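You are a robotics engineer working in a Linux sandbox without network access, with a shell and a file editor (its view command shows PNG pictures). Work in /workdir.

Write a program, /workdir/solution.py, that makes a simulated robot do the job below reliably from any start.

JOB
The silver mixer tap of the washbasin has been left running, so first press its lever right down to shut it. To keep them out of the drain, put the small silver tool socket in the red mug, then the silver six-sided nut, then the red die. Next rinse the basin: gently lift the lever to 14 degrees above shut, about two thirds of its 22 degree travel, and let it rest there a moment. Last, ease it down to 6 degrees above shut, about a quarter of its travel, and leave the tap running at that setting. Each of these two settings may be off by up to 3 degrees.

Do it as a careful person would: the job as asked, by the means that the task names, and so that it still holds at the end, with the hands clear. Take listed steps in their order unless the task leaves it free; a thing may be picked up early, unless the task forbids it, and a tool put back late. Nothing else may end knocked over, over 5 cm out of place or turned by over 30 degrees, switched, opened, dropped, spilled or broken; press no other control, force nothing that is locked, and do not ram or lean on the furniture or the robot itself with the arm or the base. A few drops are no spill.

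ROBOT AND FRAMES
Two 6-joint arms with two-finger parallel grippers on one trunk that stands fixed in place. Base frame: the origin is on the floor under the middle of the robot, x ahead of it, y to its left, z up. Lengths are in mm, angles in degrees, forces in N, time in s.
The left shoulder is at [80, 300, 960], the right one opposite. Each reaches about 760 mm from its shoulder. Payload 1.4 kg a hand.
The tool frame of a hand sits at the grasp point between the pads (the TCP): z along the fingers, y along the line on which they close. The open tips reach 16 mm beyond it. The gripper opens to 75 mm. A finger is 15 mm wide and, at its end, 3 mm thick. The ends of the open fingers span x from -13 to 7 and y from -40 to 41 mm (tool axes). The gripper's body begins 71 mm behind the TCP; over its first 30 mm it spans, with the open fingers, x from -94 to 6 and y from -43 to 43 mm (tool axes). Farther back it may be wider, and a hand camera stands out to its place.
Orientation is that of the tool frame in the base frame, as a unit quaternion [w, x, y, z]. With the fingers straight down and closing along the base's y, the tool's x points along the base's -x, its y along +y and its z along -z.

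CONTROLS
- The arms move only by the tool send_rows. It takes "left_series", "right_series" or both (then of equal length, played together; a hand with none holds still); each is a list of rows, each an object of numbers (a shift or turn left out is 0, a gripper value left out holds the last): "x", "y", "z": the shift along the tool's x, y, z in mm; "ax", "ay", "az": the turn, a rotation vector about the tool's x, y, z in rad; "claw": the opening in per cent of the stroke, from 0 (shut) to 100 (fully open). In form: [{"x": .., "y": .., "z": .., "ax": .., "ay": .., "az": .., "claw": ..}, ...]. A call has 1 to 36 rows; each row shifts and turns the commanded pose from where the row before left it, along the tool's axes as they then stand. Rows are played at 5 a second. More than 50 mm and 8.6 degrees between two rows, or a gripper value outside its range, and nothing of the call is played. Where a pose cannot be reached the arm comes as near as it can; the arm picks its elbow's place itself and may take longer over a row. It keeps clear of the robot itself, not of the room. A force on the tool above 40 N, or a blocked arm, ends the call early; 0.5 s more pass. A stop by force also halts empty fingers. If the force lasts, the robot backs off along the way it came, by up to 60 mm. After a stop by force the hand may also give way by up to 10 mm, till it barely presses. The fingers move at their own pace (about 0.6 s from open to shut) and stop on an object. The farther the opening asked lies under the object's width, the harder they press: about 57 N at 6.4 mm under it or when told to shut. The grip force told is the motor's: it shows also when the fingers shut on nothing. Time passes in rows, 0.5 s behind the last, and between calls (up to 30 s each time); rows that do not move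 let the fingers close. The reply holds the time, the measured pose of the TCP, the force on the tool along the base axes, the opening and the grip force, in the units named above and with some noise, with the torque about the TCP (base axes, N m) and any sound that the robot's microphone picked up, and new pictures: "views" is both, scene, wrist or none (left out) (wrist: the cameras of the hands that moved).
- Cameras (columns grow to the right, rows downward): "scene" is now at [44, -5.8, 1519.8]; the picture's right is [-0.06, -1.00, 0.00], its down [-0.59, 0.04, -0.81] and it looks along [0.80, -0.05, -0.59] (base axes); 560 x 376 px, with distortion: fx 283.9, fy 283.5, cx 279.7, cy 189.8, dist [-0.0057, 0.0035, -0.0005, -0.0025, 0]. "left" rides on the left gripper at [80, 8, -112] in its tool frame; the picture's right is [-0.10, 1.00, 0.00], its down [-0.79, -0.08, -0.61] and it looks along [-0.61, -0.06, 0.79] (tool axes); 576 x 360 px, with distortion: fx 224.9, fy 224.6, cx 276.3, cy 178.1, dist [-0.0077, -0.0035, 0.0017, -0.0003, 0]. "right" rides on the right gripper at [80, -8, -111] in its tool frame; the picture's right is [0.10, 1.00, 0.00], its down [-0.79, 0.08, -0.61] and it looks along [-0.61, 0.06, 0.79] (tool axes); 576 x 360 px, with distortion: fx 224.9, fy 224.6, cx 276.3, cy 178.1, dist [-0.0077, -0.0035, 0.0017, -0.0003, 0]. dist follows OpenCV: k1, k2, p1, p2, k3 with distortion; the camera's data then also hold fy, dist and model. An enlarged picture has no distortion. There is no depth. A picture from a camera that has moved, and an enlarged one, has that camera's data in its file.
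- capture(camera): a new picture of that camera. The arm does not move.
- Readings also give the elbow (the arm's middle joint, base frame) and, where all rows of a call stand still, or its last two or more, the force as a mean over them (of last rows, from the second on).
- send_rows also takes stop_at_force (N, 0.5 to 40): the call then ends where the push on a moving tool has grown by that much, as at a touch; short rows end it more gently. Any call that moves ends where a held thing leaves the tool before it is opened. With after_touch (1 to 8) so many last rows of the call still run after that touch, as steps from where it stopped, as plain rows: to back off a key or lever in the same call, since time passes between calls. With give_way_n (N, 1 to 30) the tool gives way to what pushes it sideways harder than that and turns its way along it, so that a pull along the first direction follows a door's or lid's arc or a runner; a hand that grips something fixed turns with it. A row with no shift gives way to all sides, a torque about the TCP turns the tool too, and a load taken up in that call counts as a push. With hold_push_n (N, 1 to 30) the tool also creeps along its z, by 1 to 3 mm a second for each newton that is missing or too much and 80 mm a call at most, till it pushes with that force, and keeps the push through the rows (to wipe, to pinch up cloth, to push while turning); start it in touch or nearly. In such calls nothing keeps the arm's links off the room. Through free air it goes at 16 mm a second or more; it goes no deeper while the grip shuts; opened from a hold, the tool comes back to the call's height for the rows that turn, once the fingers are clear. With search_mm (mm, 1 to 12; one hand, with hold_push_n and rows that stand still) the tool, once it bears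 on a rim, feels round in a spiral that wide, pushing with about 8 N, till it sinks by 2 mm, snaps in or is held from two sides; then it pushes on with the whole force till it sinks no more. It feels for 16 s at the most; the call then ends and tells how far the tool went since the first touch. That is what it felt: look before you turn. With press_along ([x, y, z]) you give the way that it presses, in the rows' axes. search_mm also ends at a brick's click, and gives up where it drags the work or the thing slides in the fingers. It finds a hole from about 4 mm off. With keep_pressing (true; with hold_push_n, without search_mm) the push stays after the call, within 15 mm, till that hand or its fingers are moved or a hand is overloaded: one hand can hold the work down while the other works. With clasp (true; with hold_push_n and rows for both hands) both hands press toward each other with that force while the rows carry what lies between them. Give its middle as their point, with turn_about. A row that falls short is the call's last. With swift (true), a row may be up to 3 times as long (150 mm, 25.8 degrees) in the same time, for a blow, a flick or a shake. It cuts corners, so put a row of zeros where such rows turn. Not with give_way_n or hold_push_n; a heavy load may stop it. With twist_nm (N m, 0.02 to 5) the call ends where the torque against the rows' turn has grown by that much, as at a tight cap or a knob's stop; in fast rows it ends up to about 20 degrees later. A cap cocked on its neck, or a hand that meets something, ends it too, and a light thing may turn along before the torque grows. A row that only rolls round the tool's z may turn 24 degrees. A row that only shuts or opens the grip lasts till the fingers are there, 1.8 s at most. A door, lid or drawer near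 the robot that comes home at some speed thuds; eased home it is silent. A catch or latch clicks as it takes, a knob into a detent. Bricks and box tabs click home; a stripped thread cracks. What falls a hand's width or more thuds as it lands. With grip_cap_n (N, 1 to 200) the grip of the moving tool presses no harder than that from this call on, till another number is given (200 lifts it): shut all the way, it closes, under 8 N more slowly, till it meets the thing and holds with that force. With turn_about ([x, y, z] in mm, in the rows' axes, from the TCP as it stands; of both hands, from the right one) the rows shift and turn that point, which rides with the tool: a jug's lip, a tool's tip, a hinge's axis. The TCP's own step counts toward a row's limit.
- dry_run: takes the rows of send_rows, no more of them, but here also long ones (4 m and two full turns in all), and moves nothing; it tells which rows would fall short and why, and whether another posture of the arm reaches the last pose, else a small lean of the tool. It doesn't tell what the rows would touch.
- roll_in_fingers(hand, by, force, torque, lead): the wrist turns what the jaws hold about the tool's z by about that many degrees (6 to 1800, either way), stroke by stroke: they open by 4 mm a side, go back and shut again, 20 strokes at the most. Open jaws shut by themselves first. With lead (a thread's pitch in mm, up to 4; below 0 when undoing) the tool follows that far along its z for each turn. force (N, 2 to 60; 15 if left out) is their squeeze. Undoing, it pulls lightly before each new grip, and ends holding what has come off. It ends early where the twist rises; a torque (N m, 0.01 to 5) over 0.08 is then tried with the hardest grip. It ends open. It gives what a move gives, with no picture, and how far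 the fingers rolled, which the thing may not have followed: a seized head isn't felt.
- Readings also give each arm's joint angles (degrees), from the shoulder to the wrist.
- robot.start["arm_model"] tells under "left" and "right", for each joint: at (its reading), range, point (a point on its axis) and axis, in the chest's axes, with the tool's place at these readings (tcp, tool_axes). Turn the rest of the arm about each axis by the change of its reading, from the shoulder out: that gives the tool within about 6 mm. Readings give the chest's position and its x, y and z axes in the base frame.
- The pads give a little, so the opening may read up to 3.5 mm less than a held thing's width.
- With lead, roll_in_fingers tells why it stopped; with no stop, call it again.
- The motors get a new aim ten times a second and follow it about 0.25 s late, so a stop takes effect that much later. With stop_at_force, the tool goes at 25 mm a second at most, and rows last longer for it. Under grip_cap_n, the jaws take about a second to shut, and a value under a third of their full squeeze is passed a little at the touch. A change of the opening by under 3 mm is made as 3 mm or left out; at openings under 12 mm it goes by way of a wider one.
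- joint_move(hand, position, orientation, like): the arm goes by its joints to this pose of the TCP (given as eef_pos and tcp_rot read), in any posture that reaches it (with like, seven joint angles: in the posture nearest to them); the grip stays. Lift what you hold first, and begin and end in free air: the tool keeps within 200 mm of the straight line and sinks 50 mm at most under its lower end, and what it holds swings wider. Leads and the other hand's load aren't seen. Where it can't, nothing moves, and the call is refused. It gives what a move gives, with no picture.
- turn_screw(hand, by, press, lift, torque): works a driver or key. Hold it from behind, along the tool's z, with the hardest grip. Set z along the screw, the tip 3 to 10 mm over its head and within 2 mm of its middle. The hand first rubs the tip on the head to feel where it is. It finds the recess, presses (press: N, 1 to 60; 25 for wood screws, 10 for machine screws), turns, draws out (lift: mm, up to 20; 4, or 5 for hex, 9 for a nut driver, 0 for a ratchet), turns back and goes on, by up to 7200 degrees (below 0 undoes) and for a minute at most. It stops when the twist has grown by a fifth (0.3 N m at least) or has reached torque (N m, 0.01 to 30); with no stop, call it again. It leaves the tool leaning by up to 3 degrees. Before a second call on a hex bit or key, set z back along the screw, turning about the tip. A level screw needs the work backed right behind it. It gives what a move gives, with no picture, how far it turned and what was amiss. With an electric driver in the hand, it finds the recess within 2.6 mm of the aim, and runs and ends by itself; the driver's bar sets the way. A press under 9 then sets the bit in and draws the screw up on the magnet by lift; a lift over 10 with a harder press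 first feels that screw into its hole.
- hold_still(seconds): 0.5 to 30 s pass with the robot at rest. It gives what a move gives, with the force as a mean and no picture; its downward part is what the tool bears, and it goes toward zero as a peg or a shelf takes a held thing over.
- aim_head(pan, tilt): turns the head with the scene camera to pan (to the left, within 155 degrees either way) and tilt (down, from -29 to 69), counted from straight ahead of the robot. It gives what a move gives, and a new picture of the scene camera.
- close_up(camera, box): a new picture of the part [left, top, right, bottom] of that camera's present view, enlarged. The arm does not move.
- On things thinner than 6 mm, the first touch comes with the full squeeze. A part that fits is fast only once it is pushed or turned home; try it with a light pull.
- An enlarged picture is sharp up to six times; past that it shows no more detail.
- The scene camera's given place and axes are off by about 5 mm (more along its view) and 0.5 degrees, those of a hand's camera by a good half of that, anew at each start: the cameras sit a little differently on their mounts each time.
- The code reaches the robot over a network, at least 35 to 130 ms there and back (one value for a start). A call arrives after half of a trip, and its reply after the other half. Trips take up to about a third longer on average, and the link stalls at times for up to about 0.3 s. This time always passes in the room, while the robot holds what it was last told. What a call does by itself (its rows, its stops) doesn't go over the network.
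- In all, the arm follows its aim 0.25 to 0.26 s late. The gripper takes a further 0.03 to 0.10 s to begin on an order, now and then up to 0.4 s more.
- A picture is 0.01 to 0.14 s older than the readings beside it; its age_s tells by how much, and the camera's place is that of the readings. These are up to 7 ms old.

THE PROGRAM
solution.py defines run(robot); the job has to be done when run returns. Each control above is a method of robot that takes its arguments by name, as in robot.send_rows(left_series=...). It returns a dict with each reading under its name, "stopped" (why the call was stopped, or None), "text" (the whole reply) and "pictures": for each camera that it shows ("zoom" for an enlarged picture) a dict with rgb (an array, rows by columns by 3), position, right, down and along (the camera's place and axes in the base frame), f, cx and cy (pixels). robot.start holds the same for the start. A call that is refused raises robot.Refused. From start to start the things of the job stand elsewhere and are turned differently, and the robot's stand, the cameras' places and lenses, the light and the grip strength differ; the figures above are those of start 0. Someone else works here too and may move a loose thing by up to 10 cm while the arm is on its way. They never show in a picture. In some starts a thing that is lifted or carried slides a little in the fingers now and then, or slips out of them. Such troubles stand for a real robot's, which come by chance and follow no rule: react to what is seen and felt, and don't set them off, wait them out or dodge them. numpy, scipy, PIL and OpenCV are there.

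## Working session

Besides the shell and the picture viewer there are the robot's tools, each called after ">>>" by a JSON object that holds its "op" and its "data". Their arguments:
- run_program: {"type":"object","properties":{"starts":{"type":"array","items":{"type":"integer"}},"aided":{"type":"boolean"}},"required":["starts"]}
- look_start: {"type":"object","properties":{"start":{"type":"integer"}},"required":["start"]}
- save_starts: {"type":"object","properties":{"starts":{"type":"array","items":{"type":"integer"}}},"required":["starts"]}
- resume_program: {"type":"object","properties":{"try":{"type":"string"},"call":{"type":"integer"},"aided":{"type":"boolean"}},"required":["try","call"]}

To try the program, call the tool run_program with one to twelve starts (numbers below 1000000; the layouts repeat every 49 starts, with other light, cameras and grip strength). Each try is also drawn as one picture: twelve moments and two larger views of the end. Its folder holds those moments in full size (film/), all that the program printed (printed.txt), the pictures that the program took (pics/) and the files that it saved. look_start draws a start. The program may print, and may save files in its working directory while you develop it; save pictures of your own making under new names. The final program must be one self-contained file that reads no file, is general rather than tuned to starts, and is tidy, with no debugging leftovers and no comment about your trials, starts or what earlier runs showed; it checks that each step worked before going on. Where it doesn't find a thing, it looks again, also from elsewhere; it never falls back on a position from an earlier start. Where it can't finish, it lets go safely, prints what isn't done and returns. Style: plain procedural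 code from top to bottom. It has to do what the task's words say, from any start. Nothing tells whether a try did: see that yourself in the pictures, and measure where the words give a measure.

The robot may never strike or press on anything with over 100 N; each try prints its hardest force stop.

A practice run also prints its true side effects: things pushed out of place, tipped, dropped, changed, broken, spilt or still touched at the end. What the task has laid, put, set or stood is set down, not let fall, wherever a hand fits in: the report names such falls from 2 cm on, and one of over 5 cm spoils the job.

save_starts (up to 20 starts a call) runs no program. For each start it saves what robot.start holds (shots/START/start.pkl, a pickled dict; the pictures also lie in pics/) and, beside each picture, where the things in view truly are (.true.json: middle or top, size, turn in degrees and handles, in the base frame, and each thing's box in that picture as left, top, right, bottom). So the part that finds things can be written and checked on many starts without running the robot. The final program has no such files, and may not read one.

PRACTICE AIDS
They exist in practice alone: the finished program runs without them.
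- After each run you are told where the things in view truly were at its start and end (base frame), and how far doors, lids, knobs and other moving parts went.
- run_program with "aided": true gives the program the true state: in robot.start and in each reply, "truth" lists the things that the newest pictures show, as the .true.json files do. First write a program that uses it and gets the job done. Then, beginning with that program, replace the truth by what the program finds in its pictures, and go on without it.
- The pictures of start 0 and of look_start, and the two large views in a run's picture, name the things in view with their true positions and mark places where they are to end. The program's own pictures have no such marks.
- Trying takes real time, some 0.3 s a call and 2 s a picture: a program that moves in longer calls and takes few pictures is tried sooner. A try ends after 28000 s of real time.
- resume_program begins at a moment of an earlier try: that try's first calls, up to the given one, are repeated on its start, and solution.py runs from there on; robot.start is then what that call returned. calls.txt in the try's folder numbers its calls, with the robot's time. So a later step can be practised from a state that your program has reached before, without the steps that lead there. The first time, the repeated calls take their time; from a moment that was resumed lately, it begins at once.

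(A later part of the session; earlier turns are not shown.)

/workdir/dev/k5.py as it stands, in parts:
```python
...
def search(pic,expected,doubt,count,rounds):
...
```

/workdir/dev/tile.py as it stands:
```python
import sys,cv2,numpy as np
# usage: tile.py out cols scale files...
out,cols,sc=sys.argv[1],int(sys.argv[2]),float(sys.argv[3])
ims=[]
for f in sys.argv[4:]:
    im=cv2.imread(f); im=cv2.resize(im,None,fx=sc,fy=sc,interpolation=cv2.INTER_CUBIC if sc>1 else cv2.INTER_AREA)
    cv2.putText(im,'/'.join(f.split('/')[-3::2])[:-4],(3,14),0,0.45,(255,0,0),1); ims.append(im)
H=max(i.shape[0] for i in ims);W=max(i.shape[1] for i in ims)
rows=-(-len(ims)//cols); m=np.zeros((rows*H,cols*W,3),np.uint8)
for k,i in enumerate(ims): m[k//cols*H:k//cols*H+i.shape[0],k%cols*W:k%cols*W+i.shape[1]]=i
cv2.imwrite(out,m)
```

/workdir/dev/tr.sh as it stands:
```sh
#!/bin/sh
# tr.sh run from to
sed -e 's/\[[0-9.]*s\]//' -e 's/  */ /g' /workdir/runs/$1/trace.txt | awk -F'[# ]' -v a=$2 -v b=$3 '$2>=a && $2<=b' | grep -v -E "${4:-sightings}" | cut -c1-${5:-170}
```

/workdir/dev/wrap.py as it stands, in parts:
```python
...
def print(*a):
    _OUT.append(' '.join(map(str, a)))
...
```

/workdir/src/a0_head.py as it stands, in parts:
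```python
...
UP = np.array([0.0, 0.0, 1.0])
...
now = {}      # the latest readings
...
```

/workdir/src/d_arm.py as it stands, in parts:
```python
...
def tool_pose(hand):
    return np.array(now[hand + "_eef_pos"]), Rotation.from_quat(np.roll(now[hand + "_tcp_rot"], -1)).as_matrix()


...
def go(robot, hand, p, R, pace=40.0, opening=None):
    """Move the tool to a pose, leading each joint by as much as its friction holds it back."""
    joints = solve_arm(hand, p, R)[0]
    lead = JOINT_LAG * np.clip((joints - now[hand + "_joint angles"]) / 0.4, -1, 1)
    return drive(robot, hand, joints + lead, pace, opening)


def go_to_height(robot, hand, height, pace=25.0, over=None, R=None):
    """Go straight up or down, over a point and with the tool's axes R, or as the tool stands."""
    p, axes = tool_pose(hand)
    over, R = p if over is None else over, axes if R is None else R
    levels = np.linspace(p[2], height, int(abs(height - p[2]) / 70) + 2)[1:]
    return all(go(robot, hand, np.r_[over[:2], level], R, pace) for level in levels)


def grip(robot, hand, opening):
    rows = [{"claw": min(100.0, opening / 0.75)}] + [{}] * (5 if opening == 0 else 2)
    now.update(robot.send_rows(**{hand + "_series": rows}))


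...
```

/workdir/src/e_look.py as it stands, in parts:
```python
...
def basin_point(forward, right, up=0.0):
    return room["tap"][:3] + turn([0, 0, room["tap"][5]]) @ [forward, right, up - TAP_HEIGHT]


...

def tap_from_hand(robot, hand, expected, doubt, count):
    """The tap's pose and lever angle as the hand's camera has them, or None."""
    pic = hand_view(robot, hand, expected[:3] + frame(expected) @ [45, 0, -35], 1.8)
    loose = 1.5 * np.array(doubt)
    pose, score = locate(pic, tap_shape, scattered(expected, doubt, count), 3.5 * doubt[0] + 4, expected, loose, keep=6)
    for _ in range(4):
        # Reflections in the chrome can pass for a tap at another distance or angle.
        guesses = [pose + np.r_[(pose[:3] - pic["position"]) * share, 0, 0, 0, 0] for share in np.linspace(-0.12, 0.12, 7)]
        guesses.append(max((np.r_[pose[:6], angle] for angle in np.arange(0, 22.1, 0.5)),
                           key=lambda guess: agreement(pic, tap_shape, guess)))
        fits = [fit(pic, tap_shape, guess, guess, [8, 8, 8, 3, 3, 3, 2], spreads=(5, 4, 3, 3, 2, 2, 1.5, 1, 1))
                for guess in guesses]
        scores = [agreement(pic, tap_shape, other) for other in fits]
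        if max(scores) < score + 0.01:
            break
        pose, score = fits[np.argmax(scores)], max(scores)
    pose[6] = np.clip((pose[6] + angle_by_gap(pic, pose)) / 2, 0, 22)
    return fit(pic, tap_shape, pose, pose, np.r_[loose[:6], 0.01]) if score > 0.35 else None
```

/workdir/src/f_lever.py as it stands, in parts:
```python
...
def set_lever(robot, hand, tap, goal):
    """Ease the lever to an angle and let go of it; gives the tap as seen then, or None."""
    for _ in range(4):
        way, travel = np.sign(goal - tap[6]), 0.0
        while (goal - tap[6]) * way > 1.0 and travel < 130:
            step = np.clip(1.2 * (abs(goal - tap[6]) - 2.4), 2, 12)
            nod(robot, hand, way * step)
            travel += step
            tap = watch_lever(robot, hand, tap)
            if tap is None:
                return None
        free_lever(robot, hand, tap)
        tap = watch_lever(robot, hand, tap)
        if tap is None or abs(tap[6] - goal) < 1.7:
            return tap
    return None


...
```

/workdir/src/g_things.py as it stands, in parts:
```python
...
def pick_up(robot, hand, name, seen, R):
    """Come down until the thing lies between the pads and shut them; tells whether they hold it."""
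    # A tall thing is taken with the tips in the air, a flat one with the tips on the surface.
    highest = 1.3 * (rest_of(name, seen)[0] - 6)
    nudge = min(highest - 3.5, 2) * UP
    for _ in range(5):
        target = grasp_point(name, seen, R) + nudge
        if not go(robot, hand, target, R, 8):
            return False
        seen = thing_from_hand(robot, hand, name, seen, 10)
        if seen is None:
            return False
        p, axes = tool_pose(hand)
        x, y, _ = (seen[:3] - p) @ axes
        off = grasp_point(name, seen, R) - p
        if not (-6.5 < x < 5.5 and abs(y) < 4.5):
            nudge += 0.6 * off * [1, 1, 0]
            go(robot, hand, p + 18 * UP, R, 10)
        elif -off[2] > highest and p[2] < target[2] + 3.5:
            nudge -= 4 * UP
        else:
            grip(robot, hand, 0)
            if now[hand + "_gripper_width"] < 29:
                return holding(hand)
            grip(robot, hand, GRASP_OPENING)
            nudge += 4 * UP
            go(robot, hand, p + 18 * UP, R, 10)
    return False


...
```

>>> {"op": "run_program", "data": {"starts": [18,19,20,23,26,27,9,12], "aided": true}}

```text
start 18: the program ran to its end; ended at 206 s after 191 calls; force stops 0; side effects: none; picture: runs/019_start18/film.png
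truly, at the start (base frame, mm): tap lever middle [854.0, -193.0, 1001.0], turned to 20.0 degrees (shut 0.0, open 22.0); socket middle [502.0, -33.0, 863.0], turned 30.0 degrees; mug middle [557.0, 178.0, 898.0], turned 88.0 degrees; nut middle [507.0, 44.0, 854.0], turned 105.0 degrees; dice middle [523.0, 86.0, 858.0], turned -92.0 degrees; right vanity unit door middle [501.0, -376.0, 461.0], turned to 0.0 degrees (shut 0.0, open 108.0)
truly, at the end (base frame, mm): tap lever middle [850.0, -193.0, 998.0], turned to 6.3 degrees (shut 0.0, open 22.0); socket middle [564.0, 165.0, 864.0], turned -37.0 degrees; mug middle [556.0, 178.0, 898.0], turned 88.0 degrees; nut middle [568.0, 143.0, 860.0], turned -65.0 degrees; dice middle [557.0, 158.0, 880.0], turned -132.0 degrees; guest towel middle [489.0, -643.0, 1114.0], its own corners [[416.0, -650.0, 987.0], [575.0, -662.0, 993.0], [556.0, -634.0, 991.0], [398.0, -629.0, 1000.0]], 7% lying open
truly, parts that move: tap lever turns from 0 (shut) to 22 (open) degrees: 20 at the start, -0 to 20 on the way, 6.3 at the end; right vanity unit door turns from 0 (shut) to 108 (open) degrees: 0 at the start, 0 to 0 on the way, 0 at the end; soap dispenser pump slides from 0 (shut) to 13 (open) mm: -0 at the start, -0 to -0 on the way, -0 at the end; left vanity unit door turns from 0 (shut) to 108 (open) degrees: 0 at the start, 0 to 0 on the way, 0 at the end
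The job is done.

start 19: the program ran to its end; ended at 217 s after 189 calls; force stops 0; side effects: none; picture: runs/019_start19/film.png
truly, at the start (base frame, mm): tap lever middle [851.0, -104.0, 1001.0], turned to 20.0 degrees (shut 0.0, open 22.0); socket middle [491.0, 36.0, 863.0], turned 75.0 degrees; mug middle [516.0, 233.0, 898.0], turned 94.0 degrees; nut middle [495.0, 97.0, 854.0], turned -86.0 degrees; dice middle [501.0, 153.0, 858.0], turned 4.0 degrees; right vanity unit door middle [520.0, -324.0, 461.0], turned to 0.0 degrees (shut 0.0, open 108.0)
truly, at the end (base frame, mm): tap lever middle [848.0, -104.0, 998.0], turned to 6.5 degrees (shut 0.0, open 22.0); socket middle [504.0, 229.0, 864.0], turned -49.0 degrees; mug middle [515.0, 233.0, 898.0], turned 94.0 degrees; nut middle [511.0, 208.0, 864.0], turned -42.0 degrees; guest towel middle [537.0, -591.0, 1114.0], its own corners [[465.0, -606.0, 987.0], [624.0, -601.0, 993.0], [603.0, -575.0, 991.0], [445.0, -586.0, 1000.0]], 7% lying open
truly, parts that move: tap lever turns from 0 (shut) to 22 (open) degrees: 20 at the start, -0 to 20 on the way, 6.5 at the end; right vanity unit door turns from 0 (shut) to 108 (open) degrees: 0 at the start, 0 to 0 on the way, 0 at the end; soap dispenser pump slides from 0 (shut) to 13 (open) mm: -0 at the start, -0 to -0 on the way, -0 at the end; left vanity unit door turns from 0 (shut) to 108 (open) degrees: 0 at the start, 0 to 0 on the way, 0 at the end
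The job is done.

start 20: the program ran to its end; ended at 212 s after 194 calls; force stops 0; side effects: none; picture: runs/019_start20/film.png
truly, at the start (base frame, mm): tap lever middle [851.0, -119.0, 1001.0], turned to 20.0 degrees (shut 0.0, open 22.0); socket middle [490.0, -12.0, 863.0], turned -23.0 degrees; mug middle [522.0, 224.0, 898.0], turned 93.0 degrees; nut middle [499.0, 89.0, 854.0], turned -87.0 degrees; dice middle [488.0, 138.0, 858.0], turned -131.0 degrees; right vanity unit door middle [516.0, -333.0, 461.0], turned to 0.0 degrees (shut 0.0, open 108.0); toothbrush middle [838.0, 224.0, 948.0], turned 121.0 degrees
truly, at the end (base frame, mm): tap lever middle [848.0, -119.0, 997.0], turned to 5.6 degrees (shut 0.0, open 22.0); socket middle [532.0, 196.0, 864.0], turned 51.0 degrees; mug middle [522.0, 224.0, 898.0], turned 93.0 degrees; nut middle [537.0, 217.0, 860.0], turned -126.0 degrees; dice middle [516.0, 218.0, 864.0], turned -175.0 degrees; guest towel middle [528.0, -600.0, 1114.0], its own corners [[456.0, -614.0, 987.0], [615.0, -612.0, 993.0], [595.0, -585.0, 991.0], [436.0, -594.0, 1000.0]], 7% lying open
truly, parts that move: tap lever turns from 0 (shut) to 22 (open) degrees: 20 at the start, -0 to 20 on the way, 5.6 at the end; right vanity unit door turns from 0 (shut) to 108 (open) degrees: 0 at the start, 0 to 0 on the way, 0 at the end; soap dispenser pump slides from 0 (shut) to 13 (open) mm: -0 at the start, -0 to -0 on the way, -0 at the end; left vanity unit door turns from 0 (shut) to 108 (open) degrees: 0 at the start, 0 to 0 on the way, 0 at the end
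The job is done.

start 23: the program ran to its end; ended at 241 s after 238 calls; force stops 0; side effects: none; picture: runs/019_start23/film.png
truly, at the start (base frame, mm): tap lever middle [837.0, -98.0, 1001.0], turned to 20.0 degrees (shut 0.0, open 22.0); socket middle [466.0, -13.0, 863.0], turned -87.0 degrees; mug middle [485.0, 221.0, 898.0], turned 97.0 degrees; nut middle [462.0, 23.0, 854.0], turned 60.0 degrees; dice middle [466.0, 124.0, 858.0], turned -83.0 degrees; right vanity unit door middle [517.0, -335.0, 461.0], turned to 0.0 degrees (shut 0.0, open 108.0)
truly, at the end (base frame, mm): tap lever middle [833.0, -99.0, 997.0], turned to 4.9 degrees (shut 0.0, open 22.0); socket middle [493.0, 218.0, 864.0], turned 85.0 degrees; mug middle [484.0, 221.0, 898.0], turned 97.0 degrees; nut middle [473.0, 193.0, 860.0], turned 146.0 degrees; guest towel middle [548.0, -600.0, 1114.0], its own corners [[477.0, -619.0, 987.0], [636.0, -606.0, 993.0], [613.0, -581.0, 991.0], [456.0, -601.0, 1000.0]], 7% lying open
truly, parts that move: tap lever turns from 0 (shut) to 22 (open) degrees: 20 at the start, -0 to 20 on the way, 4.9 at the end; right vanity unit door turns from 0 (shut) to 108 (open) degrees: 0 at the start, 0 to 0 on the way, 0 at the end; soap dispenser pump slides from 0 (shut) to 13 (open) mm: -0 at the start, -0 to -0 on the way, -0 at the end; left vanity unit door turns from 0 (shut) to 108 (open) degrees: 0 at the start, 0 to 0 on the way, 0 at the end
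The job is done.

start 26: the program ran to its end; ended at 256 s after 230 calls; force stops 0; side effects: none; picture: runs/019_start26/film.png
truly, at the start (base frame, mm): tap lever middle [837.0, -256.0, 1001.0], turned to 20.0 degrees (shut 0.0, open 22.0); socket middle [482.0, -152.0, 863.0], turned -89.0 degrees; mug middle [532.0, 108.0, 898.0], turned 89.0 degrees; nut middle [494.0, -59.0, 854.0], turned -157.0 degrees; dice middle [492.0, 27.0, 858.0], turned 117.0 degrees
truly, at the end (base frame, mm): tap lever middle [834.0, -256.0, 998.0], turned to 6.3 degrees (shut 0.0, open 22.0); mug middle [531.0, 108.0, 898.0], turned 89.0 degrees; nut middle [524.0, 84.0, 860.0], turned -59.0 degrees; dice middle [520.0, 107.0, 864.0], turned -21.0 degrees; guest towel middle [482.0, -714.0, 1114.0], its own corners [[409.0, -723.0, 987.0], [568.0, -731.0, 993.0], [549.0, -703.0, 991.0], [391.0, -701.0, 1000.0]], 7% lying open
truly, parts that move: tap lever turns from 0 (shut) to 22 (open) degrees: 20 at the start, -0 to 20 on the way, 6.3 at the end; soap dispenser pump slides from 0 (shut) to 13 (open) mm: -0 at the start, -0 to -0 on the way, -0 at the end; left vanity unit door turns from 0 (shut) to 108 (open) degrees: 0 at the start, 0 to 0 on the way, 0 at the end
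The job is done.

start 27: the program ran to its end; ended at 208 s after 192 calls; force stops 0; side effects: none; picture: runs/019_start27/film.png
truly, at the start (base frame, mm): tap lever middle [832.0, -212.0, 1001.0], turned to 20.0 degrees (shut 0.0, open 22.0); socket middle [498.0, -35.0, 863.0], turned -110.0 degrees; mug middle [548.0, 168.0, 898.0], turned 86.0 degrees; nut middle [506.0, 7.0, 854.0], turned 174.0 degrees; dice middle [511.0, 77.0, 858.0], turned -94.0 degrees; right vanity unit door middle [473.0, -383.0, 461.0], turned to 0.0 degrees (shut 0.0, open 108.0); plug middle [841.0, -313.0, 863.0], turned -94.0 degrees
truly, at the end (base frame, mm): tap lever middle [829.0, -212.0, 998.0], turned to 6.5 degrees (shut 0.0, open 22.0); socket middle [546.0, 138.0, 864.0], turned -125.0 degrees; mug middle [548.0, 169.0, 898.0], turned 86.0 degrees; nut middle [523.0, 148.0, 860.0], turned 141.0 degrees; dice middle [565.0, 158.0, 864.0], turned 17.0 degrees; guest towel middle [452.0, -650.0, 1114.0], its own corners [[379.0, -654.0, 987.0], [537.0, -672.0, 993.0], [520.0, -643.0, 991.0], [361.0, -632.0, 1000.0]], 7% lying open
truly, parts that move: tap lever turns from 0 (shut) to 22 (open) degrees: 20 at the start, -0 to 20 on the way, 6.5 at the end; right vanity unit door turns from 0 (shut) to 108 (open) degrees: 0 at the start, 0 to 0 on the way, 0 at the end; soap dispenser pump slides from 0 (shut) to 13 (open) mm: -0 at the start, -0 to -0 on the way, -0 at the end; left vanity unit door turns from 0 (shut) to 108 (open) degrees: 0 at the start, 0 to 0 on the way, 0 at the end
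The job is done.

start 9: the program ran to its end; ended at 218 s after 202 calls; force stops 0; side effects: none; picture: runs/019_start9/film.png
truly, at the start (base frame, mm): tap lever middle [861.0, -224.0, 1001.0], turned to 20.0 degrees (shut 0.0, open 22.0); socket middle [517.0, -51.0, 863.0], turned -67.0 degrees; mug middle [566.0, 148.0, 898.0], turned 87.0 degrees; nut middle [514.0, 18.0, 854.0], turned 71.0 degrees; dice middle [526.0, 62.0, 858.0], turned 30.0 degrees; guest towel middle [495.0, -672.0, 1114.0], its own corners [[422.0, -679.0, 987.0], [580.0, -692.0, 993.0], [562.0, -664.0, 991.0], [404.0, -657.0, 1000.0]], 7% lying open; right vanity unit door middle [508.0, -405.0, 461.0], turned to 0.0 degrees (shut 0.0, open 108.0)
truly, at the end (base frame, mm): tap lever middle [858.0, -224.0, 997.0], turned to 5.6 degrees (shut 0.0, open 22.0); socket middle [554.0, 131.0, 864.0], turned -9.0 degrees; mug middle [566.0, 149.0, 898.0], turned 87.0 degrees; nut middle [569.0, 113.0, 860.0], turned 73.0 degrees; dice middle [575.0, 145.0, 864.0], turned 58.0 degrees; guest towel middle [495.0, -672.0, 1114.0], its own corners [[422.0, -679.0, 987.0], [580.0, -692.0, 993.0], [562.0, -664.0, 991.0], [404.0, -657.0, 1000.0]], 7% lying open
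truly, parts that move: tap lever turns from 0 (shut) to 22 (open) degrees: 20 at the start, -0 to 20 on the way, 5.6 at the end; right vanity unit door turns from 0 (shut) to 108 (open) degrees: 0 at the start, 0 to 0 on the way, 0 at the end; soap dispenser pump slides from 0 (shut) to 13 (open) mm: -0 at the start, -0 to -0 on the way, -0 at the end; left vanity unit door turns from 0 (shut) to 108 (open) degrees: 0 at the start, 0 to 0 on the way, 0 at the end
The job is done.

start 12: the program ran to its end; ended at 210 s after 194 calls; force stops 0; side effects: none; picture: runs/019_start12/film.png
truly, at the start (base frame, mm): tap lever middle [829.0, -236.0, 1001.0], turned to 20.0 degrees (shut 0.0, open 22.0); socket middle [498.0, -67.0, 863.0], turned -32.0 degrees; mug middle [551.0, 149.0, 898.0], turned 85.0 degrees; nut middle [495.0, -20.0, 854.0], turned -138.0 degrees; dice middle [502.0, 30.0, 858.0], turned -70.0 degrees; guest towel middle [443.0, -667.0, 1114.0], its own corners [[370.0, -671.0, 987.0], [528.0, -691.0, 993.0], [511.0, -662.0, 991.0], [353.0, -648.0, 1000.0]], 7% lying open; right vanity unit door middle [468.0, -401.0, 461.0], turned to 0.0 degrees (shut 0.0, open 108.0); plug middle [837.0, -337.0, 863.0], turned -95.0 degrees
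truly, at the end (base frame, mm): tap lever middle [826.0, -235.0, 997.0], turned to 5.5 degrees (shut 0.0, open 22.0); socket middle [540.0, 111.0, 865.0], turned -119.0 degrees; mug middle [551.0, 149.0, 898.0], turned 85.0 degrees; nut middle [526.0, 131.0, 864.0], turned 66.0 degrees; dice middle [552.0, 124.0, 864.0], turned -27.0 degrees; guest towel middle [443.0, -667.0, 1114.0], its own corners [[370.0, -671.0, 987.0], [528.0, -691.0, 993.0], [511.0, -662.0, 991.0], [353.0, -648.0, 1000.0]], 7% lying open
truly, parts that move: tap lever turns from 0 (shut) to 22 (open) degrees: 20 at the start, -0 to 20 on the way, 5.5 at the end; right vanity unit door turns from 0 (shut) to 108 (open) degrees: 0 at the start, 0 to 0 on the way, 0 at the end; soap dispenser pump slides from 0 (shut) to 13 (open) mm: -0 at the start, -0 to -0 on the way, -0 at the end; left vanity unit door turns from 0 (shut) to 108 (open) degrees: 0 at the start, 0 to 0 on the way, 0 at the end
The job is done.
```

```bash
cd /workdir && python dev/sum.py 019 | cut -c1-260; grep -h -E "survey" runs/019_*/trace.txt | grep -oE "(socket|nut|die) 0\.[45][0-9] \[[^]]*\]/[-0-9]*/[-0-9]* e[0-9a-z]*" | sort | uniq -c | sort -rn | head -20
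```

```text
019_start9 angle err [-0.5,1.6] hold [14.2] end 5.6 min tap score 0.51 calls 203 The job is done.
   G/rel [-1.6 2.2 6.6] [ 5.5 -1. 9.8] [ 3.4 4.1 17.8]
   moved ['#66 mug [0. 1. 0.]', '#123 dice [ 4. -7.  1.]']
019_start12 angle err [-0.5,0.7] hold [14.6] end 5.5 min tap score 0.51 calls 195 The job is done.
   G/rel [-1.5 1.6 8.3] [ 2.3 1.6 14.6] [-1. 2.1 9.4]
   moved ['#87 nut [-1. -4.  0.]', '#96 socket [-3. -9.  1.]']
019_start18 angle err [-0.4,0.4] hold [13.7] end 6.3 min tap score 0.47 calls 192 The job is done.
   G/rel [-1. 1.2 5.4] [ 5.1 1.5 10.6] [ 1.5 -1.1 10.7]
   moved ['#66 mug [-1.  0.  0.]', '#128 nut [ 1. -4. -4.]']
019_start19 angle err [-0.5,0.6] hold [13.5] end 6.5 min tap score 0.51 calls 190 The job is done.
   G/rel [-3. 0.1 6.8] [ 1.4 1.8 13.8] [1.8 1.3 6.2]
   moved ['#66 mug [-1.  0.  0.]', '#87 nut [-2. -5.  0.]', '#117 dice [4. 0. 1.]']
019_start20 angle err [-0.4,1.2] hold [13.5] end 5.6 min tap score 0.53 calls 195 The job is done.
   G/rel [-1.6 -1.4 5.7] [-0.6 1.2 12.7] [ 2.2 0.4 10.5]
   moved ['#89 nut [-4. -5.  0.]']
019_start23 angle err [-0.4,0.7] hold [13.2] end 4.9 min tap score 0.46 calls 239 The job is done.
   G/rel [0.6 2.3 3.9] [ 3. 2.1 11.1] [ 1.8 -0.3 12.4]
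   moved ['#68 mug [-1.  0.  0.]']
019_start26 angle err [-0.4,0.8] hold [13.9] end 6.3 min tap score 0.5 calls 231 The job is done.
   G/rel [ 2.6 -0.8 2.9] [-0.3 -1.4 13.7] [1.5 1.5 7.6]
   moved ['#66 mug [-1.  0.  0.]']
019_start27 angle err [-0.8,0.8] hold [14.4] end 6.5 min tap score 0.51 calls 193 The job is done.
   G/rel [-1.8 0.4 5.8] [ 2.2 0.1 12.8] [ 1.4 -0.6 11.8]
   moved ['#66 mug [0. 1. 0.]']
      1 socket 0.59 [371, -117, 14]/0/0 e7
      1 socket 0.52 [396, 326, 7]/9/90 e673
      1 nut 0.43 [-4, 12, -89]/150/90 e503
```

```bash
cd /workdir && dev/tr.sh 019_start23 105 240 "sightings| go |thing_from|angle_by" 130 | grep -E "nod|tap_from|==>" | awk '{printf "%s | ", $0} /tap_from|==>/{print ""}' | sed -E 's/\[[-0-9. ]* ([-0-9.]+) ?\] true/\1 true/; s/ t[0-9]+ / /g; s/tap_from_hand//; s/ F \[.*//' | tail -50 | cut -c1-110
```

```text
#119 pick_up ==> True  | 
#128 put_in_mug ==> True  | 
#138 stow ==> True  | 
#140  0.7 true -0.0 off [ -3.8 -10.8 149. ]
#142  0.1 true -0.0 off [-2.8 5.6 58.1]
#144  -0. true -0.0 off [ 0.1 3.9 30.6]
#146  -0. true -0.0 off [-0.2 3.4 -2.7]
#147 nod 12.0 z 1011.7  | #148  -0. true -0.0 off [ 0.3 -6. -5.3]
#149 nod 12.0 z 1021.4  | #150  -0. true 0.0 off [ 0.5 -15. -7.1]
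#151 nod 12.0 z 1021.5  | #152  -0. true 0.1 off [ 0.3 -15. -7.7]
#153 nod 12.0 z 1022.0  | #154  0.5 true 0.7 off [ 1.3 -14.1 -8.1]
#155 nod 12.0 z 1024.3  | #156  3.5 true 3.4 off [ 0.5 -11.8 -8.1]
#157 nod 9.7 z 1031.8  | #158  12.2 true 12.5 off [ 0.7 -7.6 -7.4]
#159 nod 2.0 z 1033.4  | #160  12.8 true 12.8 off [ 0.6 -8.3 -7.6]
#161 nod 2.0 z 1036.5  | #162  15.4 true 15.6 off [ 0.9 -7.7 -7.7]
#163 nod -8.2 z 1036.6  | #164 nod -8.3 z 1037.0  | #165 nod -8.7 z 1037.0  | #166 nod -8.7 z 1033.3  | #167  
#168 nod -2.0 z 1032.3  | #169  16.7 true 16.7 off [ 1.5 -3.2 -9.9]
#170 nod -2.0 z 1029.4  | #171  16.8 true 16.7 off [ 1.1 -0.5 -10. ]
#172 nod -2.0 z 1028.7  | #173  16.8 true 16.7 off [ 1.3 0.2 -10. ]
#174 nod -2.0 z 1025.5  | #175  16.8 true 16.7 off [ 1. 3.4 -9.8]
#176 nod -2.0 z 1025.2  | #177  16.8 true 16.7 off [ 1.1 3.6 -9.7]
#178 nod -2.0 z 1022.6  | #179  16.9 true 16.7 off [ 0.5 6.7 -9.5]
#180 nod -2.0 z 1018.8  | #181  16.9 true 16.7 off [ 0.4 10. -9.5]
#182 nod -2.0 z 1017.4  | #183  16.9 true 16.7 off [ 0.2 11.2 -9.4]
#184 nod -2.0 z 1017.0  | #185  17. true 16.7 off [ 0.4 11.6 -9.6]
#186 nod -2.0 z 1013.7  | #187  17. true 16.7 off [-0.6 15. -9.4]
#188 nod -2.0 z 1015.1  | #189  17. true 16.7 off [ -0.1 13.4 -10. ]
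#190 nod -2.0 z 1013.1  | #191  16.9 true 16.7 off [-0.1 15.5 -9.5]
#192 nod -2.0 z 1012.4  | #193  16.9 true 16.7 off [ 0.1 15.7 -9.8]
#194 nod -2.0 z 1012.4  | #195  16.8 true 16.7 off [-0.1 15.7 -9.8]
#196 nod -2.0 z 1012.3  | #197  16.7 true 16.6 off [-0.1 15.7 -9.8]
#198 nod -2.0 z 1012.1  | #199  16.7 true 16.6 off [ 0.2 15.6 -10.1]
#200 nod -2.0 z 1011.6  | #201  16.3 true 16.2 off [ -0. 15.4 -10. ]
#202 nod -2.0 z 1011.3  | #203  16.1 true 16.1 off [ 0.1 15.4 -10. ]
#204 nod -2.0 z 1009.9  | #205  15.4 true 15.2 off [ -0.2 16.3 -10.1]
#206 nod -2.0 z 1008.2  | #207  14.6 true 14.2 off [-0.3 16.3 -9.9]
#208 nod 17.1 z 1010.7  | #209 nod 14.6 z 1024.8  | #210  13.3 true 13.2 off [ 1.4 -0.2 -10. ]
#212 nod -5.9 z 1020.7  | #213  13.3 true 13.2 off [ 1.2 2.9 -9.7]
#214 nod -5.9 z 1014.7  | #215  13.4 true 13.2 off [ 0.3 9.2 -9.2]
#216 nod -6.0 z 1008.8  | #217  13.5 true 13.2 off [ 0.4 15.2 -9.5]
#218 nod -6.1 z 1006.9  | #219  13.5 true 13.1 off [ 0. 16.8 -9.9]
#220 nod -6.2 z 1004.8  | #221  12.4 true 12.3 off [ 0.1 16.9 -9.7]
#222 nod -4.8 z 1002.1  | #223  10.5 true 10.5 off [ 0.1 17.4 -9.9]
#224 nod -2.6 z 1000.3  | #225  9.4 true 9.3 off [-0.3 17.9 -9.5]
#226 nod -2.0 z 996.8  | #227  7.3 true 7.3 off [-0.5 18.3 -8.9]
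#228 nod -2.0 z 994.9  | #229  6.3 true 6.2 off [-0.7 19. -8.4]
#230 nod 20.0 z 1003.8  | #231 nod 11.1 z 1015.3  | #232  4.9 true 4.9 off [ 0.9 -2.5 -8.9]
#235  4.7 true 4.9 off [ 0. 0.6 42.1]
#238 tap_from_head 4.7 true [850.0, -97.0, 985.0] 4.9 s0.55  | 
#238 rinse ==> []  | 
```

```bash
cd /workdir && cat > dev/lv.py <<'EOF'
import sys,re,glob,numpy as np
np.set_printoptions(precision=1,suppress=True,linewidth=220)
for r in sorted(sum([glob.glob(f'/workdir/runs/{a}*') for a in sys.argv[1:]],[])):
    tr=open(r+'/trace.txt').read().split('\n')
    k=max([i for i,l in enumerate(tr) if 'stow ==> True' in l],default=None)
    if k is None or not any('rinse ==>' in l for l in tr): continue
    seq=[];nods=[];prev=0
    for l in tr[k:]:
        m=re.search(r' nod (\S+)',l)
        if m: nods.append(float(m[1]))
        m=re.search(r'tap_from_hand \[.* (\S+?) ?\] true (\S+)',l)
        if m and nods:
            a=float(m[2]) if m[2]!='None' else float(m[1])
            if abs(a-prev)>0.25: seq.append(f"{'R' if len(nods)>1 or abs(nods[0])>12.1 else ''}{sum(nods):+.0f}:{a:.1f}")
            prev=a; nods=[]
    print(r.split('/')[-1][1:].replace('start',''),' '.join(seq))
EOF
python dev/lv.py 017 018 019
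```

```text
17_0 +12:1.9 +12:7.0 +6:12.2 +2:14.2 R-36:14.7 -8:12.4 -5:9.3 -2:7.4 -2:6.0 R+32:5.5
17_10 +12:1.4 +12:9.4 +3:10.1 +2:11.9 +2:13.1 -6:12.8 -5:11.0 -3:9.4 -2:8.3 -2:7.2 -2:6.2
17_11 +12:2.9 +11:10.8 +2:12.6 +2:14.3 R-31:14.6 -8:12.3 -4:11.5 -4:9.3 -2:7.4 -2:5.7
17_13 +12:1.2 +12:8.9 +3:11.8 +2:13.5 -6:11.7 -4:9.9 -2:9.0 -2:7.8 -2:6.3
17_14 +12:1.5 +12:6.2 +6:11.2 +2:13.0 +2:16.2 -2:15.1 -2:14.7 -7:12.5 -5:11.3 -3:10.2 -2:8.6 -2:6.1
17_15 +12:1.7 +12:7.6 +5:10.7 +2:12.2 +2:15.4 -8:14.5 -8:11.2 -3:9.9 -2:8.3 -2:6.0 R+32:5.5
17_16 +12:3.7 +9:10.4 +2:12.5 +2:14.3 -7:13.8 -6:11.7 -4:9.8 -2:8.6 -2:7.6 -2:6.0
17_17 +12:2.3 +11:8.8 +4:10.0 +2:11.9 +2:14.9 -8:12.2 -4:10.8 -3:8.1 -2:6.7
17_2 +12:1.9 +12:6.9 +6:13.8 -6:13.2 -5:11.1 -2:9.5 -2:8.0 -2:6.5
17_5 +12:1.8 +12:6.5 +6:11.3 +2:13.0 +2:17.0 -2:16.4 -2:15.9 -2:15.0 -8:14.6 -7:14.1 -7:10.7 -2:8.1 -2:6.5
18_21 +12:0.4 +12:1.4 +12:7.8 +4:12.4 +2:14.7 R-30:15.1 -8:15.1 -8:14.7 -8:12.4 -5:9.5 -2:8.4 -2:6.9
18_22 +12:3.9 +9:9.5 +3:11.0 +2:11.4 +2:14.4 -8:13.2 -6:11.4 -4:10.4 -2:8.9 -2:7.5 -2:5.3 R+27:5.0
18_24 +12:3.2 +10:12.2 +2:13.9 R-39:14.6 -8:13.5 -6:9.3 -2:8.7 -2:8.2 -2:7.6 -2:4.8
18_25 +12:0.7 +12:5.2 +8:9.1 +3:11.6 +2:15.3 -8:13.9 -7:10.8 -3:10.4 -2:8.9 -2:8.6 -2:6.6 R+33:6.1
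18_28 +12:0.3 +12:1.2 +12:3.7 +9:8.6 +4:10.9 +2:14.9 R-27:15.9 -2:15.4 -2:15.0 R+28:14.4 -7:14.0 -7:13.2 -6:11.3 -4:8.8 -2:7.6 -2:7.0 -2:5.9 R+30:5.6
18_29 +12:0.4 +12:1.6 +12:7.0 +6:10.9 +2:12.6 +2:16.7 -2:17.8 -2:16.9 -2:16.5 -2:15.2 -2:14.2 R+30:13.7 -6:12.0 -4:10.2 -2:8.4 -2:7.3 -2:5.6
19_12 +12:1.0 +12:6.6 +6:13.1 +2:14.6 -7:12.2 -4:10.3 -2:9.0 -2:7.8 -2:5.5
19_18 +12:1.2 +12:6.1 +7:11.8 +2:13.7 -6:12.7 -6:9.5 -2:7.7 -2:6.3
19_19 +12:1.3 +12:5.1 +8:9.6 +2:13.4 -6:13.2 -6:11.4 -4:8.6 -2:6.5
19_20 +12:1.8 +12:7.8 +4:11.6 +2:13.4 -6:11.5 -4:9.8 -2:7.9 -2:7.4 -2:5.6
19_23 +12:0.7 +12:3.4 +10:12.5 +2:12.8 +2:15.6 R-34:16.7 -2:16.2 -2:15.2 -2:14.2 R+32:13.2 -6:12.3 -5:10.5 -3:9.3 -2:7.3 -2:6.2 R+31:4.9
19_26 +12:2.3 +12:8.3 +4:12.8 +2:15.7 -2:15.0 -2:14.0 -7:13.5 -7:11.6 -4:9.3 -2:8.3 -2:6.4
19_27 +12:0.8 +12:5.4 +7:11.7 +2:14.3 -8:13.7 -7:10.7 -3:9.9 -2:9.6 -2:8.1 -2:6.5
19_9 +12:2.7 +11:5.7 +7:11.4 +2:12.9 +2:14.2 -7:13.7 -6:11.1 -3:10.3 -2:8.7 -2:7.6 -2:5.8
```

```bash
cd /workdir && dev/tr.sh 019_start9 110 128 sightings 190; python dev/tile.py dev/t.png 3 0.7 $(ls runs/019_start9/dbg_11[4-9].jpg runs/019_start9/dbg_12[0-9].jpg 2>/dev/null| head -9)
```

```text
#110 t126 go left [438.5 22.8 990. ] err [-1.1 -1.8 -2.2] lean 1 q4 59 F [-4.7, 6.7, -3.0] 
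#111 t126 thing_from_hand die [ 14.6 -34.7 15.7 -0.2 -0.5 39.4 0. ] in tool [ 11.2 -35.7 148.6] w 34.0 s0.71 
#112 t128 go left [532.7 33.7 990. ] err [ 0.9 0.8 -1.1] lean 2 q4 28 F [-5.6, 5.0, -2.3] 
#113 t129 go left [532.7 33.7 946.3] err [-1.1 -1.9 -3. ] lean 0 q4 42 F [6.0, -6.6, 1.7] 
#114 t129 thing_from_hand die [ 17.4 -32.9 15.2 -2. -2. 39.5 0. ] in tool [41.2 1.1 57.9] w 34.0 s0.82 
#115 t130 go left [535. 35.1 913.6] err [-1.7 1.1 -4.5] lean 0 q4 52 F [1.0, -2.1, -0.9] 
#116 t130 thing_from_hand die [ 10.1 -29.5 13.7 -1.1 -1.9 41.2 0. ] in tool [23.9 4.7 29. ] w 34.0 s0.70 
#117 t131 go left [527.9 38.7 911.8] err [-1.3 -0.1 -3. ] lean 0 q4 57 F [5.2, -5.2, -0.2] 
#118 t131 thing_from_hand die [ 9.8 -29.1 13.3 -1.6 -1.5 40.4 0. ] in tool [20.8 -0.2 32.2] w 34.0 s0.63 
#119 t134 go left [527.5 39. 878.6] err [-1.9 -0.9 2.9] lean 0 q4 63 F [-4.9, 2.6, 3.4] 
#120 t134 thing_from_hand die [ 7.9 -24.9 8.7 -2.3 -1.1 41.7 0. ] in tool [ 3.8 4.5 17.2] w 34.0 s0.64 
#121 t135 go left [525.5 43.2 870.1] err [-1.1 -4. 12.2] lean 1 q4 67 F [3.2, -5.7, 3.7] 
#122 t135 thing_from_hand die [ 7.7 -24. 9.4 -2.1 -1.5 42. 0. ] in tool [ 3.4 4.1 17.8] w 34.0 s0.67 
#123 t137 grip left 0 -> 15.2 52.9 N at [526.3 37.1 881.3] 
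#123 t137 pick_up ==> True 
#124 t139 go left [526.3 37.1 935.6] err [-1.3 1.4 -3. ] lean 1 q4 55 F [1.6, -1.4, -2.3] 
#125 t140 go left [526.3 37.1 990. ] err [-0.2 3. -2.4] lean 0 q4 36 F [-4.5, 6.1, -2.7] 
#126 t142 go left [562.2 141.9 995.4] err [-0. 1.9 -8.5] lean 2 q4 28 F [3.2, -1.0, 1.5] 
#127 t142 thing_from_hand mug [ 24.2 -21.8 15.7 -2.3 -6.1 -0.2 0. ] in tool [-16.3 -15.3 36.9] w 15.2 s0.63 
#128 t144 go left [586.5 120.1 991.1] err [ 0.4 0.3 -2.4] lean 7 q4 28 F [1.8, -0.3, 1.1] 
```

View /workdir/dev/t.png

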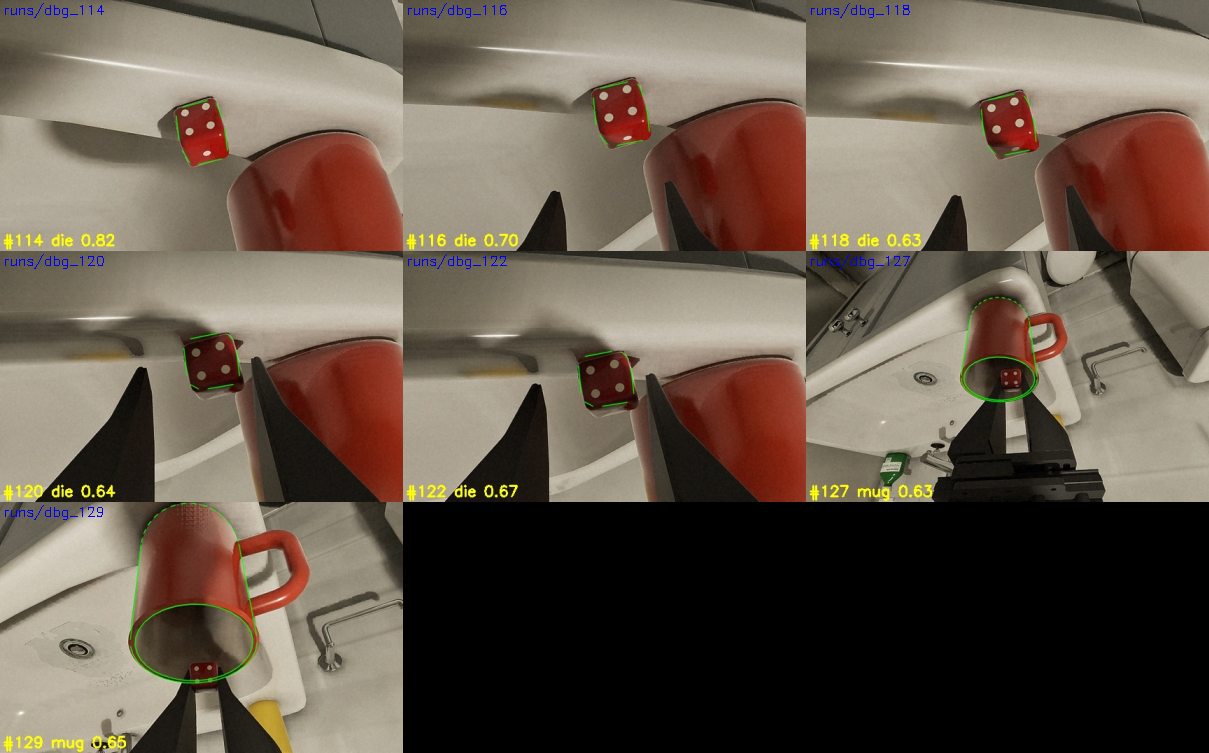

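```bash
cd /workdir && python - <<'EOF'
def sub(f,a,b):
    s=open(f).read(); assert s.count(a)==1,(f,a,s.count(a)); open(f,'w').write(s.replace(a,b))
sub('src/g_things.py','if not (-6.5 < x < 5.5 and abs(y) < 4.5):','if not (-6.5 < x < 5.5 and abs(y) < 4.5 and np.linalg.norm(off[:2]) < 6.5):')
sub('src/f_lever.py','* way > 1.0 and travel','* way > 1.3 and travel')
sub('src/f_lever.py','- 2.4), 2, 12)','- 2.8), 1.3, 12)')
sub('src/f_lever.py','abs(tap[6] - goal) < 1.7','abs(tap[6] - goal) < 1.8')
EOF
cat > dev/x_drop.py <<'EOF'

_put=put_in_mug; _count=[0]
def put_in_mug(robot, hand):
    _count[0]+=1
    seed=int(abs(robot.start['left_eef_pos'][1]*10+robot.start['pictures']['scene']['f']*10))
    if _count[0]==1+seed%3:
        p,R=tool_pose(hand); mode=seed//3%3
        if mode==0: go_to_height(robot,hand,p[2]+25,15)
        elif mode==1: go_to_height(robot,hand,p[2]+110,15)
        else:
            go_to_height(robot,hand,p[2]+40,15); go(robot,hand,p+40*UP+(basin_point(-45,0)-basin_point(0,0)),R)
        grip(robot,hand,40); now.update(robot.hold_still(seconds=2)); print('DROPPED done',_count[0],mode)
        return False
    return _put(robot,hand)
_rinse=rinse
def rinse(robot,hand): return []
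EOF
dev/build.sh dev dev/x_drop.py
```

```text
1257 solution.py
```

>>> {"op": "run_program", "data": {"starts": [1,3,4,6,7,8], "aided": true}}

```text
start 1: the program ran to its end; ended at 176 s after 155 calls; force stops 0; side effects: none; picture: runs/020_start1/film.png
truly, at the start (base frame, mm): tap lever middle [818.0, -188.0, 1001.0], turned to 20.0 degrees (shut 0.0, open 22.0); socket middle [486.0, 1.0, 863.0], turned 56.0 degrees; mug middle [535.0, 194.0, 898.0], turned 86.0 degrees; nut middle [468.0, -73.0, 854.0], turned -137.0 degrees; dice middle [489.0, 64.0, 858.0], turned 127.0 degrees; plug middle [827.0, -289.0, 863.0], turned -94.0 degrees; right vanity unit door middle [458.0, -357.0, 461.0], turned to 0.0 degrees (shut 0.0, open 108.0)
truly, at the end (base frame, mm): tap lever middle [814.0, -188.0, 996.0], turned to -0.0 degrees (shut 0.0, open 22.0); socket middle [531.0, 192.0, 864.0], turned 36.0 degrees; mug middle [535.0, 194.0, 898.0], turned 85.0 degrees; dice middle [555.0, 181.0, 864.0], turned 42.0 degrees; guest towel middle [436.0, -624.0, 1114.0], its own corners [[363.0, -628.0, 987.0], [521.0, -646.0, 993.0], [504.0, -618.0, 991.0], [346.0, -606.0, 1000.0]], 7% lying open
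truly, parts that move: tap lever turns from 0 (shut) to 22 (open) degrees: 20 at the start, -0 to 20 on the way, -0 at the end; right vanity unit door turns from 0 (shut) to 108 (open) degrees: 0 at the start, 0 to 0 on the way, 0 at the end; soap dispenser pump slides from 0 (shut) to 13 (open) mm: -0 at the start, -0 to -0 on the way, -0 at the end; left vanity unit door turns from 0 (shut) to 108 (open) degrees: 0 at the start, 0 to 0 on the way, 0 at the end
#122 !! None ['heard: thud']
DROPPED done 3 1
The job is done.

start 3: the program ran to its end; ended at 217 s after 181 calls; force stops 0; side effects: none; picture: runs/020_start3/film.png
truly, at the start (base frame, mm): tap lever middle [611.0, -566.0, 1001.0], turned to 20.0 degrees (shut 0.0, open 22.0); socket middle [408.0, -269.0, 863.0], turned -132.0 degrees; mug middle [615.0, -90.0, 898.0], turned 48.0 degrees; dice middle [537.0, -134.0, 858.0], turned -91.0 degrees; plug middle [557.0, -651.0, 863.0], turned -132.0 degrees
truly, at the end (base frame, mm): tap lever middle [607.0, -562.0, 996.0], turned to -0.0 degrees (shut 0.0, open 22.0); mug middle [616.0, -90.0, 898.0], turned 48.0 degrees; guest towel middle [43.0, -683.0, 1114.0], its own corners [[-18.0, -643.0, 987.0], [97.0, -752.0, 993.0], [101.0, -719.0, 991.0], [-18.0, -614.0, 1000.0]], 7% lying open; soap dispenser pump middle [424.0, -802.0, 1008.0], slid to -0.0 (shut 0.0, open 13.0); soap dispenser middle [415.0, -806.0, 918.0], turned -152.0 degrees; plug middle [557.0, -651.0, 863.0], turned -132.0 degrees
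truly, parts that move: tap lever turns from 0 (shut) to 22 (open) degrees: 20 at the start, -0 to 20 on the way, -0 at the end; soap dispenser pump slides from 0 (shut) to 13 (open) mm: -0 at the start, -0 to -0 on the way, -0 at the end; left vanity unit door turns from 0 (shut) to 108 (open) degrees: 0 at the start, 0 to 0 on the way, 0 at the end
DROPPED done 1 0
The job is done.

start 4: the program ran to its end; ended at 166 s after 150 calls; force stops 0; side effects: none; picture: runs/020_start4/film.png
truly, at the start (base frame, mm): tap lever middle [847.0, -163.0, 1001.0], turned to 20.0 degrees (shut 0.0, open 22.0); socket middle [496.0, -65.0, 863.0], turned 88.0 degrees; mug middle [520.0, 182.0, 898.0], turned 93.0 degrees; nut middle [495.0, 47.0, 854.0], turned -87.0 degrees; dice middle [502.0, 96.0, 858.0], turned -175.0 degrees; guest towel middle [520.0, -641.0, 1114.0], its own corners [[448.0, -655.0, 987.0], [608.0, -654.0, 993.0], [587.0, -627.0, 991.0], [429.0, -635.0, 1000.0]], 7% lying open; right vanity unit door middle [510.0, -374.0, 461.0], turned to 0.0 degrees (shut 0.0, open 108.0)
truly, at the end (base frame, mm): tap lever middle [842.0, -163.0, 996.0], turned to -0.0 degrees (shut 0.0, open 22.0); socket middle [520.0, 173.0, 864.0], turned 114.0 degrees; mug middle [519.0, 182.0, 898.0], turned 92.0 degrees; nut middle [542.0, 164.0, 860.0], turned 21.0 degrees; dice middle [525.0, 143.0, 864.0], turned -150.0 degrees; guest towel middle [520.0, -641.0, 1114.0], its own corners [[448.0, -655.0, 987.0], [608.0, -654.0, 993.0], [587.0, -627.0, 991.0], [429.0, -635.0, 1000.0]], 7% lying open
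truly, parts that move: tap lever turns from 0 (shut) to 22 (open) degrees: 20 at the start, -0 to 20 on the way, -0 at the end; right vanity unit door turns from 0 (shut) to 108 (open) degrees: 0 at the start, 0 to 0 on the way, 0 at the end; soap dispenser pump slides from 0 (shut) to 13 (open) mm: -0 at the start, -0 to -0 on the way, -0 at the end; left vanity unit door turns from 0 (shut) to 108 (open) degrees: 0 at the start, 0 to 0 on the way, 0 at the end
#87 !! None ['heard: thud']
DROPPED done 2 1
The job is done.

start 6: the program ran to its end; ended at 142 s after 125 calls; force stops 0; side effects: none; picture: runs/020_start6/film.png
truly, at the start (base frame, mm): tap lever middle [830.0, -138.0, 1001.0], turned to 20.0 degrees (shut 0.0, open 22.0); socket middle [467.0, 60.0, 863.0], turned 114.0 degrees; mug middle [508.0, 211.0, 898.0], turned 92.0 degrees; nut middle [470.0, 111.0, 854.0], turned 142.0 degrees; dice middle [479.0, -7.0, 858.0], turned 102.0 degrees; guest towel middle [497.0, -612.0, 1114.0], its own corners [[425.0, -625.0, 987.0], [584.0, -626.0, 993.0], [563.0, -599.0, 991.0], [405.0, -604.0, 1000.0]], 7% lying open; right vanity unit door middle [490.0, -345.0, 461.0], turned to 0.0 degrees (shut 0.0, open 108.0); toothbrush middle [824.0, 205.0, 948.0], turned 120.0 degrees
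truly, at the end (base frame, mm): tap lever middle [825.0, -138.0, 996.0], turned to -0.0 degrees (shut 0.0, open 22.0); socket middle [498.0, 197.0, 864.0], turned 73.0 degrees; mug middle [507.0, 211.0, 898.0], turned 92.0 degrees; nut middle [498.0, 176.0, 860.0], turned 63.0 degrees; dice middle [710.0, -43.0, 719.0], turned 87.0 degrees; guest towel middle [497.0, -612.0, 1114.0], its own corners [[425.0, -625.0, 987.0], [584.0, -626.0, 993.0], [563.0, -599.0, 991.0], [405.0, -604.0, 1000.0]], 7% lying open
truly, parts that move: tap lever turns from 0 (shut) to 22 (open) degrees: 20 at the start, -0 to 20 on the way, -0 at the end; right vanity unit door turns from 0 (shut) to 108 (open) degrees: 0 at the start, 0 to 0 on the way, 0 at the end; soap dispenser pump slides from 0 (shut) to 13 (open) mm: -0 at the start, -0 to -0 on the way, -0 at the end; left vanity unit door turns from 0 (shut) to 108 (open) degrees: 0 at the start, 0 to 0 on the way, 0 at the end
#120 !! None ['heard: thud']
DROPPED done 3 2
#125 t142 stow ==> False [2.0s]
Not done: put the die in the mug; rinse the basin; leave the tap running low

start 7: the program ran to its end; ended at 184 s after 152 calls; force stops 0; side effects: die on the floor; picture: runs/020_start7/film.png
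truly, at the start (base frame, mm): tap lever middle [846.0, -109.0, 1001.0], turned to 20.0 degrees (shut 0.0, open 22.0); socket middle [489.0, -29.0, 863.0], turned -100.0 degrees; mug middle [516.0, 232.0, 898.0], turned 93.0 degrees; nut middle [479.0, 89.0, 854.0], turned -138.0 degrees; dice middle [496.0, 142.0, 858.0], turned 105.0 degrees; guest towel middle [524.0, -591.0, 1114.0], its own corners [[452.0, -605.0, 987.0], [611.0, -603.0, 993.0], [590.0, -576.0, 991.0], [432.0, -585.0, 1000.0]], 7% lying open; right vanity unit door middle [511.0, -324.0, 461.0], turned to 0.0 degrees (shut 0.0, open 108.0)
truly, at the end (base frame, mm): tap lever middle [841.0, -110.0, 996.0], turned to -0.0 degrees (shut 0.0, open 22.0); socket middle [513.0, 202.0, 864.0], turned -135.0 degrees; mug middle [515.0, 232.0, 898.0], turned 93.0 degrees; nut middle [535.0, 219.0, 860.0], turned -172.0 degrees; guest towel middle [524.0, -591.0, 1114.0], its own corners [[452.0, -605.0, 987.0], [611.0, -603.0, 993.0], [590.0, -576.0, 991.0], [432.0, -585.0, 1000.0]], 7% lying open
truly, parts that move: tap lever turns from 0 (shut) to 22 (open) degrees: 20 at the start, -0 to 20 on the way, -0 at the end; right vanity unit door turns from 0 (shut) to 108 (open) degrees: 0 at the start, 0 to 0 on the way, 0 at the end; soap dispenser pump slides from 0 (shut) to 13 (open) mm: -0 at the start, -0 to -0 on the way, -0 at the end; left vanity unit door turns from 0 (shut) to 108 (open) degrees: 0 at the start, 0 to 0 on the way, 0 at the end
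#123 !! None ['heard: thud, thud']
DROPPED done 3 1
#152 t184 stow ==> False [2.5s]
Not done: put the die in the mug

start 8: the program ran to its end; ended at 261 s after 208 calls; force stops 0; side effects: none; picture: runs/020_start8/film.png
truly, at the start (base frame, mm): tap lever middle [817.0, -205.0, 1001.0], turned to 20.0 degrees (shut 0.0, open 22.0); socket middle [460.0, -57.0, 863.0], turned 136.0 degrees; mug middle [498.0, 147.0, 898.0], turned 91.0 degrees; nut middle [471.0, 12.0, 854.0], turned -89.0 degrees; dice middle [462.0, 64.0, 858.0], turned -123.0 degrees; plug middle [836.0, -304.0, 863.0], turned -89.0 degrees; right vanity unit door middle [476.0, -409.0, 461.0], turned to 0.0 degrees (shut 0.0, open 108.0); toothbrush middle [814.0, 138.0, 948.0], turned 120.0 degrees
truly, at the end (base frame, mm): tap lever middle [813.0, -205.0, 996.0], turned to -0.0 degrees (shut 0.0, open 22.0); mug middle [497.0, 147.0, 898.0], turned 91.0 degrees; nut middle [491.0, 134.0, 860.0], turned -146.0 degrees; dice middle [514.0, 145.0, 864.0], turned -31.0 degrees; guest towel middle [482.0, -677.0, 1114.0], its own corners [[409.0, -689.0, 987.0], [568.0, -691.0, 993.0], [548.0, -664.0, 991.0], [390.0, -668.0, 1000.0]], 7% lying open
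truly, parts that move: tap lever turns from 0 (shut) to 22 (open) degrees: 20 at the start, -0 to 20 on the way, -0 at the end; right vanity unit door turns from 0 (shut) to 108 (open) degrees: 0 at the start, 0 to 0 on the way, 0 at the end; soap dispenser pump slides from 0 (shut) to 13 (open) mm: -0 at the start, -0 to -0 on the way, -0 at the end; left vanity unit door turns from 0 (shut) to 108 (open) degrees: 0 at the start, 0 to 0 on the way, 0 at the end
#123 !! None ['heard: thud']
DROPPED done 3 2
#130 t156 hover_over ==> False [0.2s]
#135 t165 hover_over ==> False [0.2s]
#140 t174 hover_over ==> False [0.2s]
#162 t204 pick_up ==> False [0.3s]
The job is done.
```

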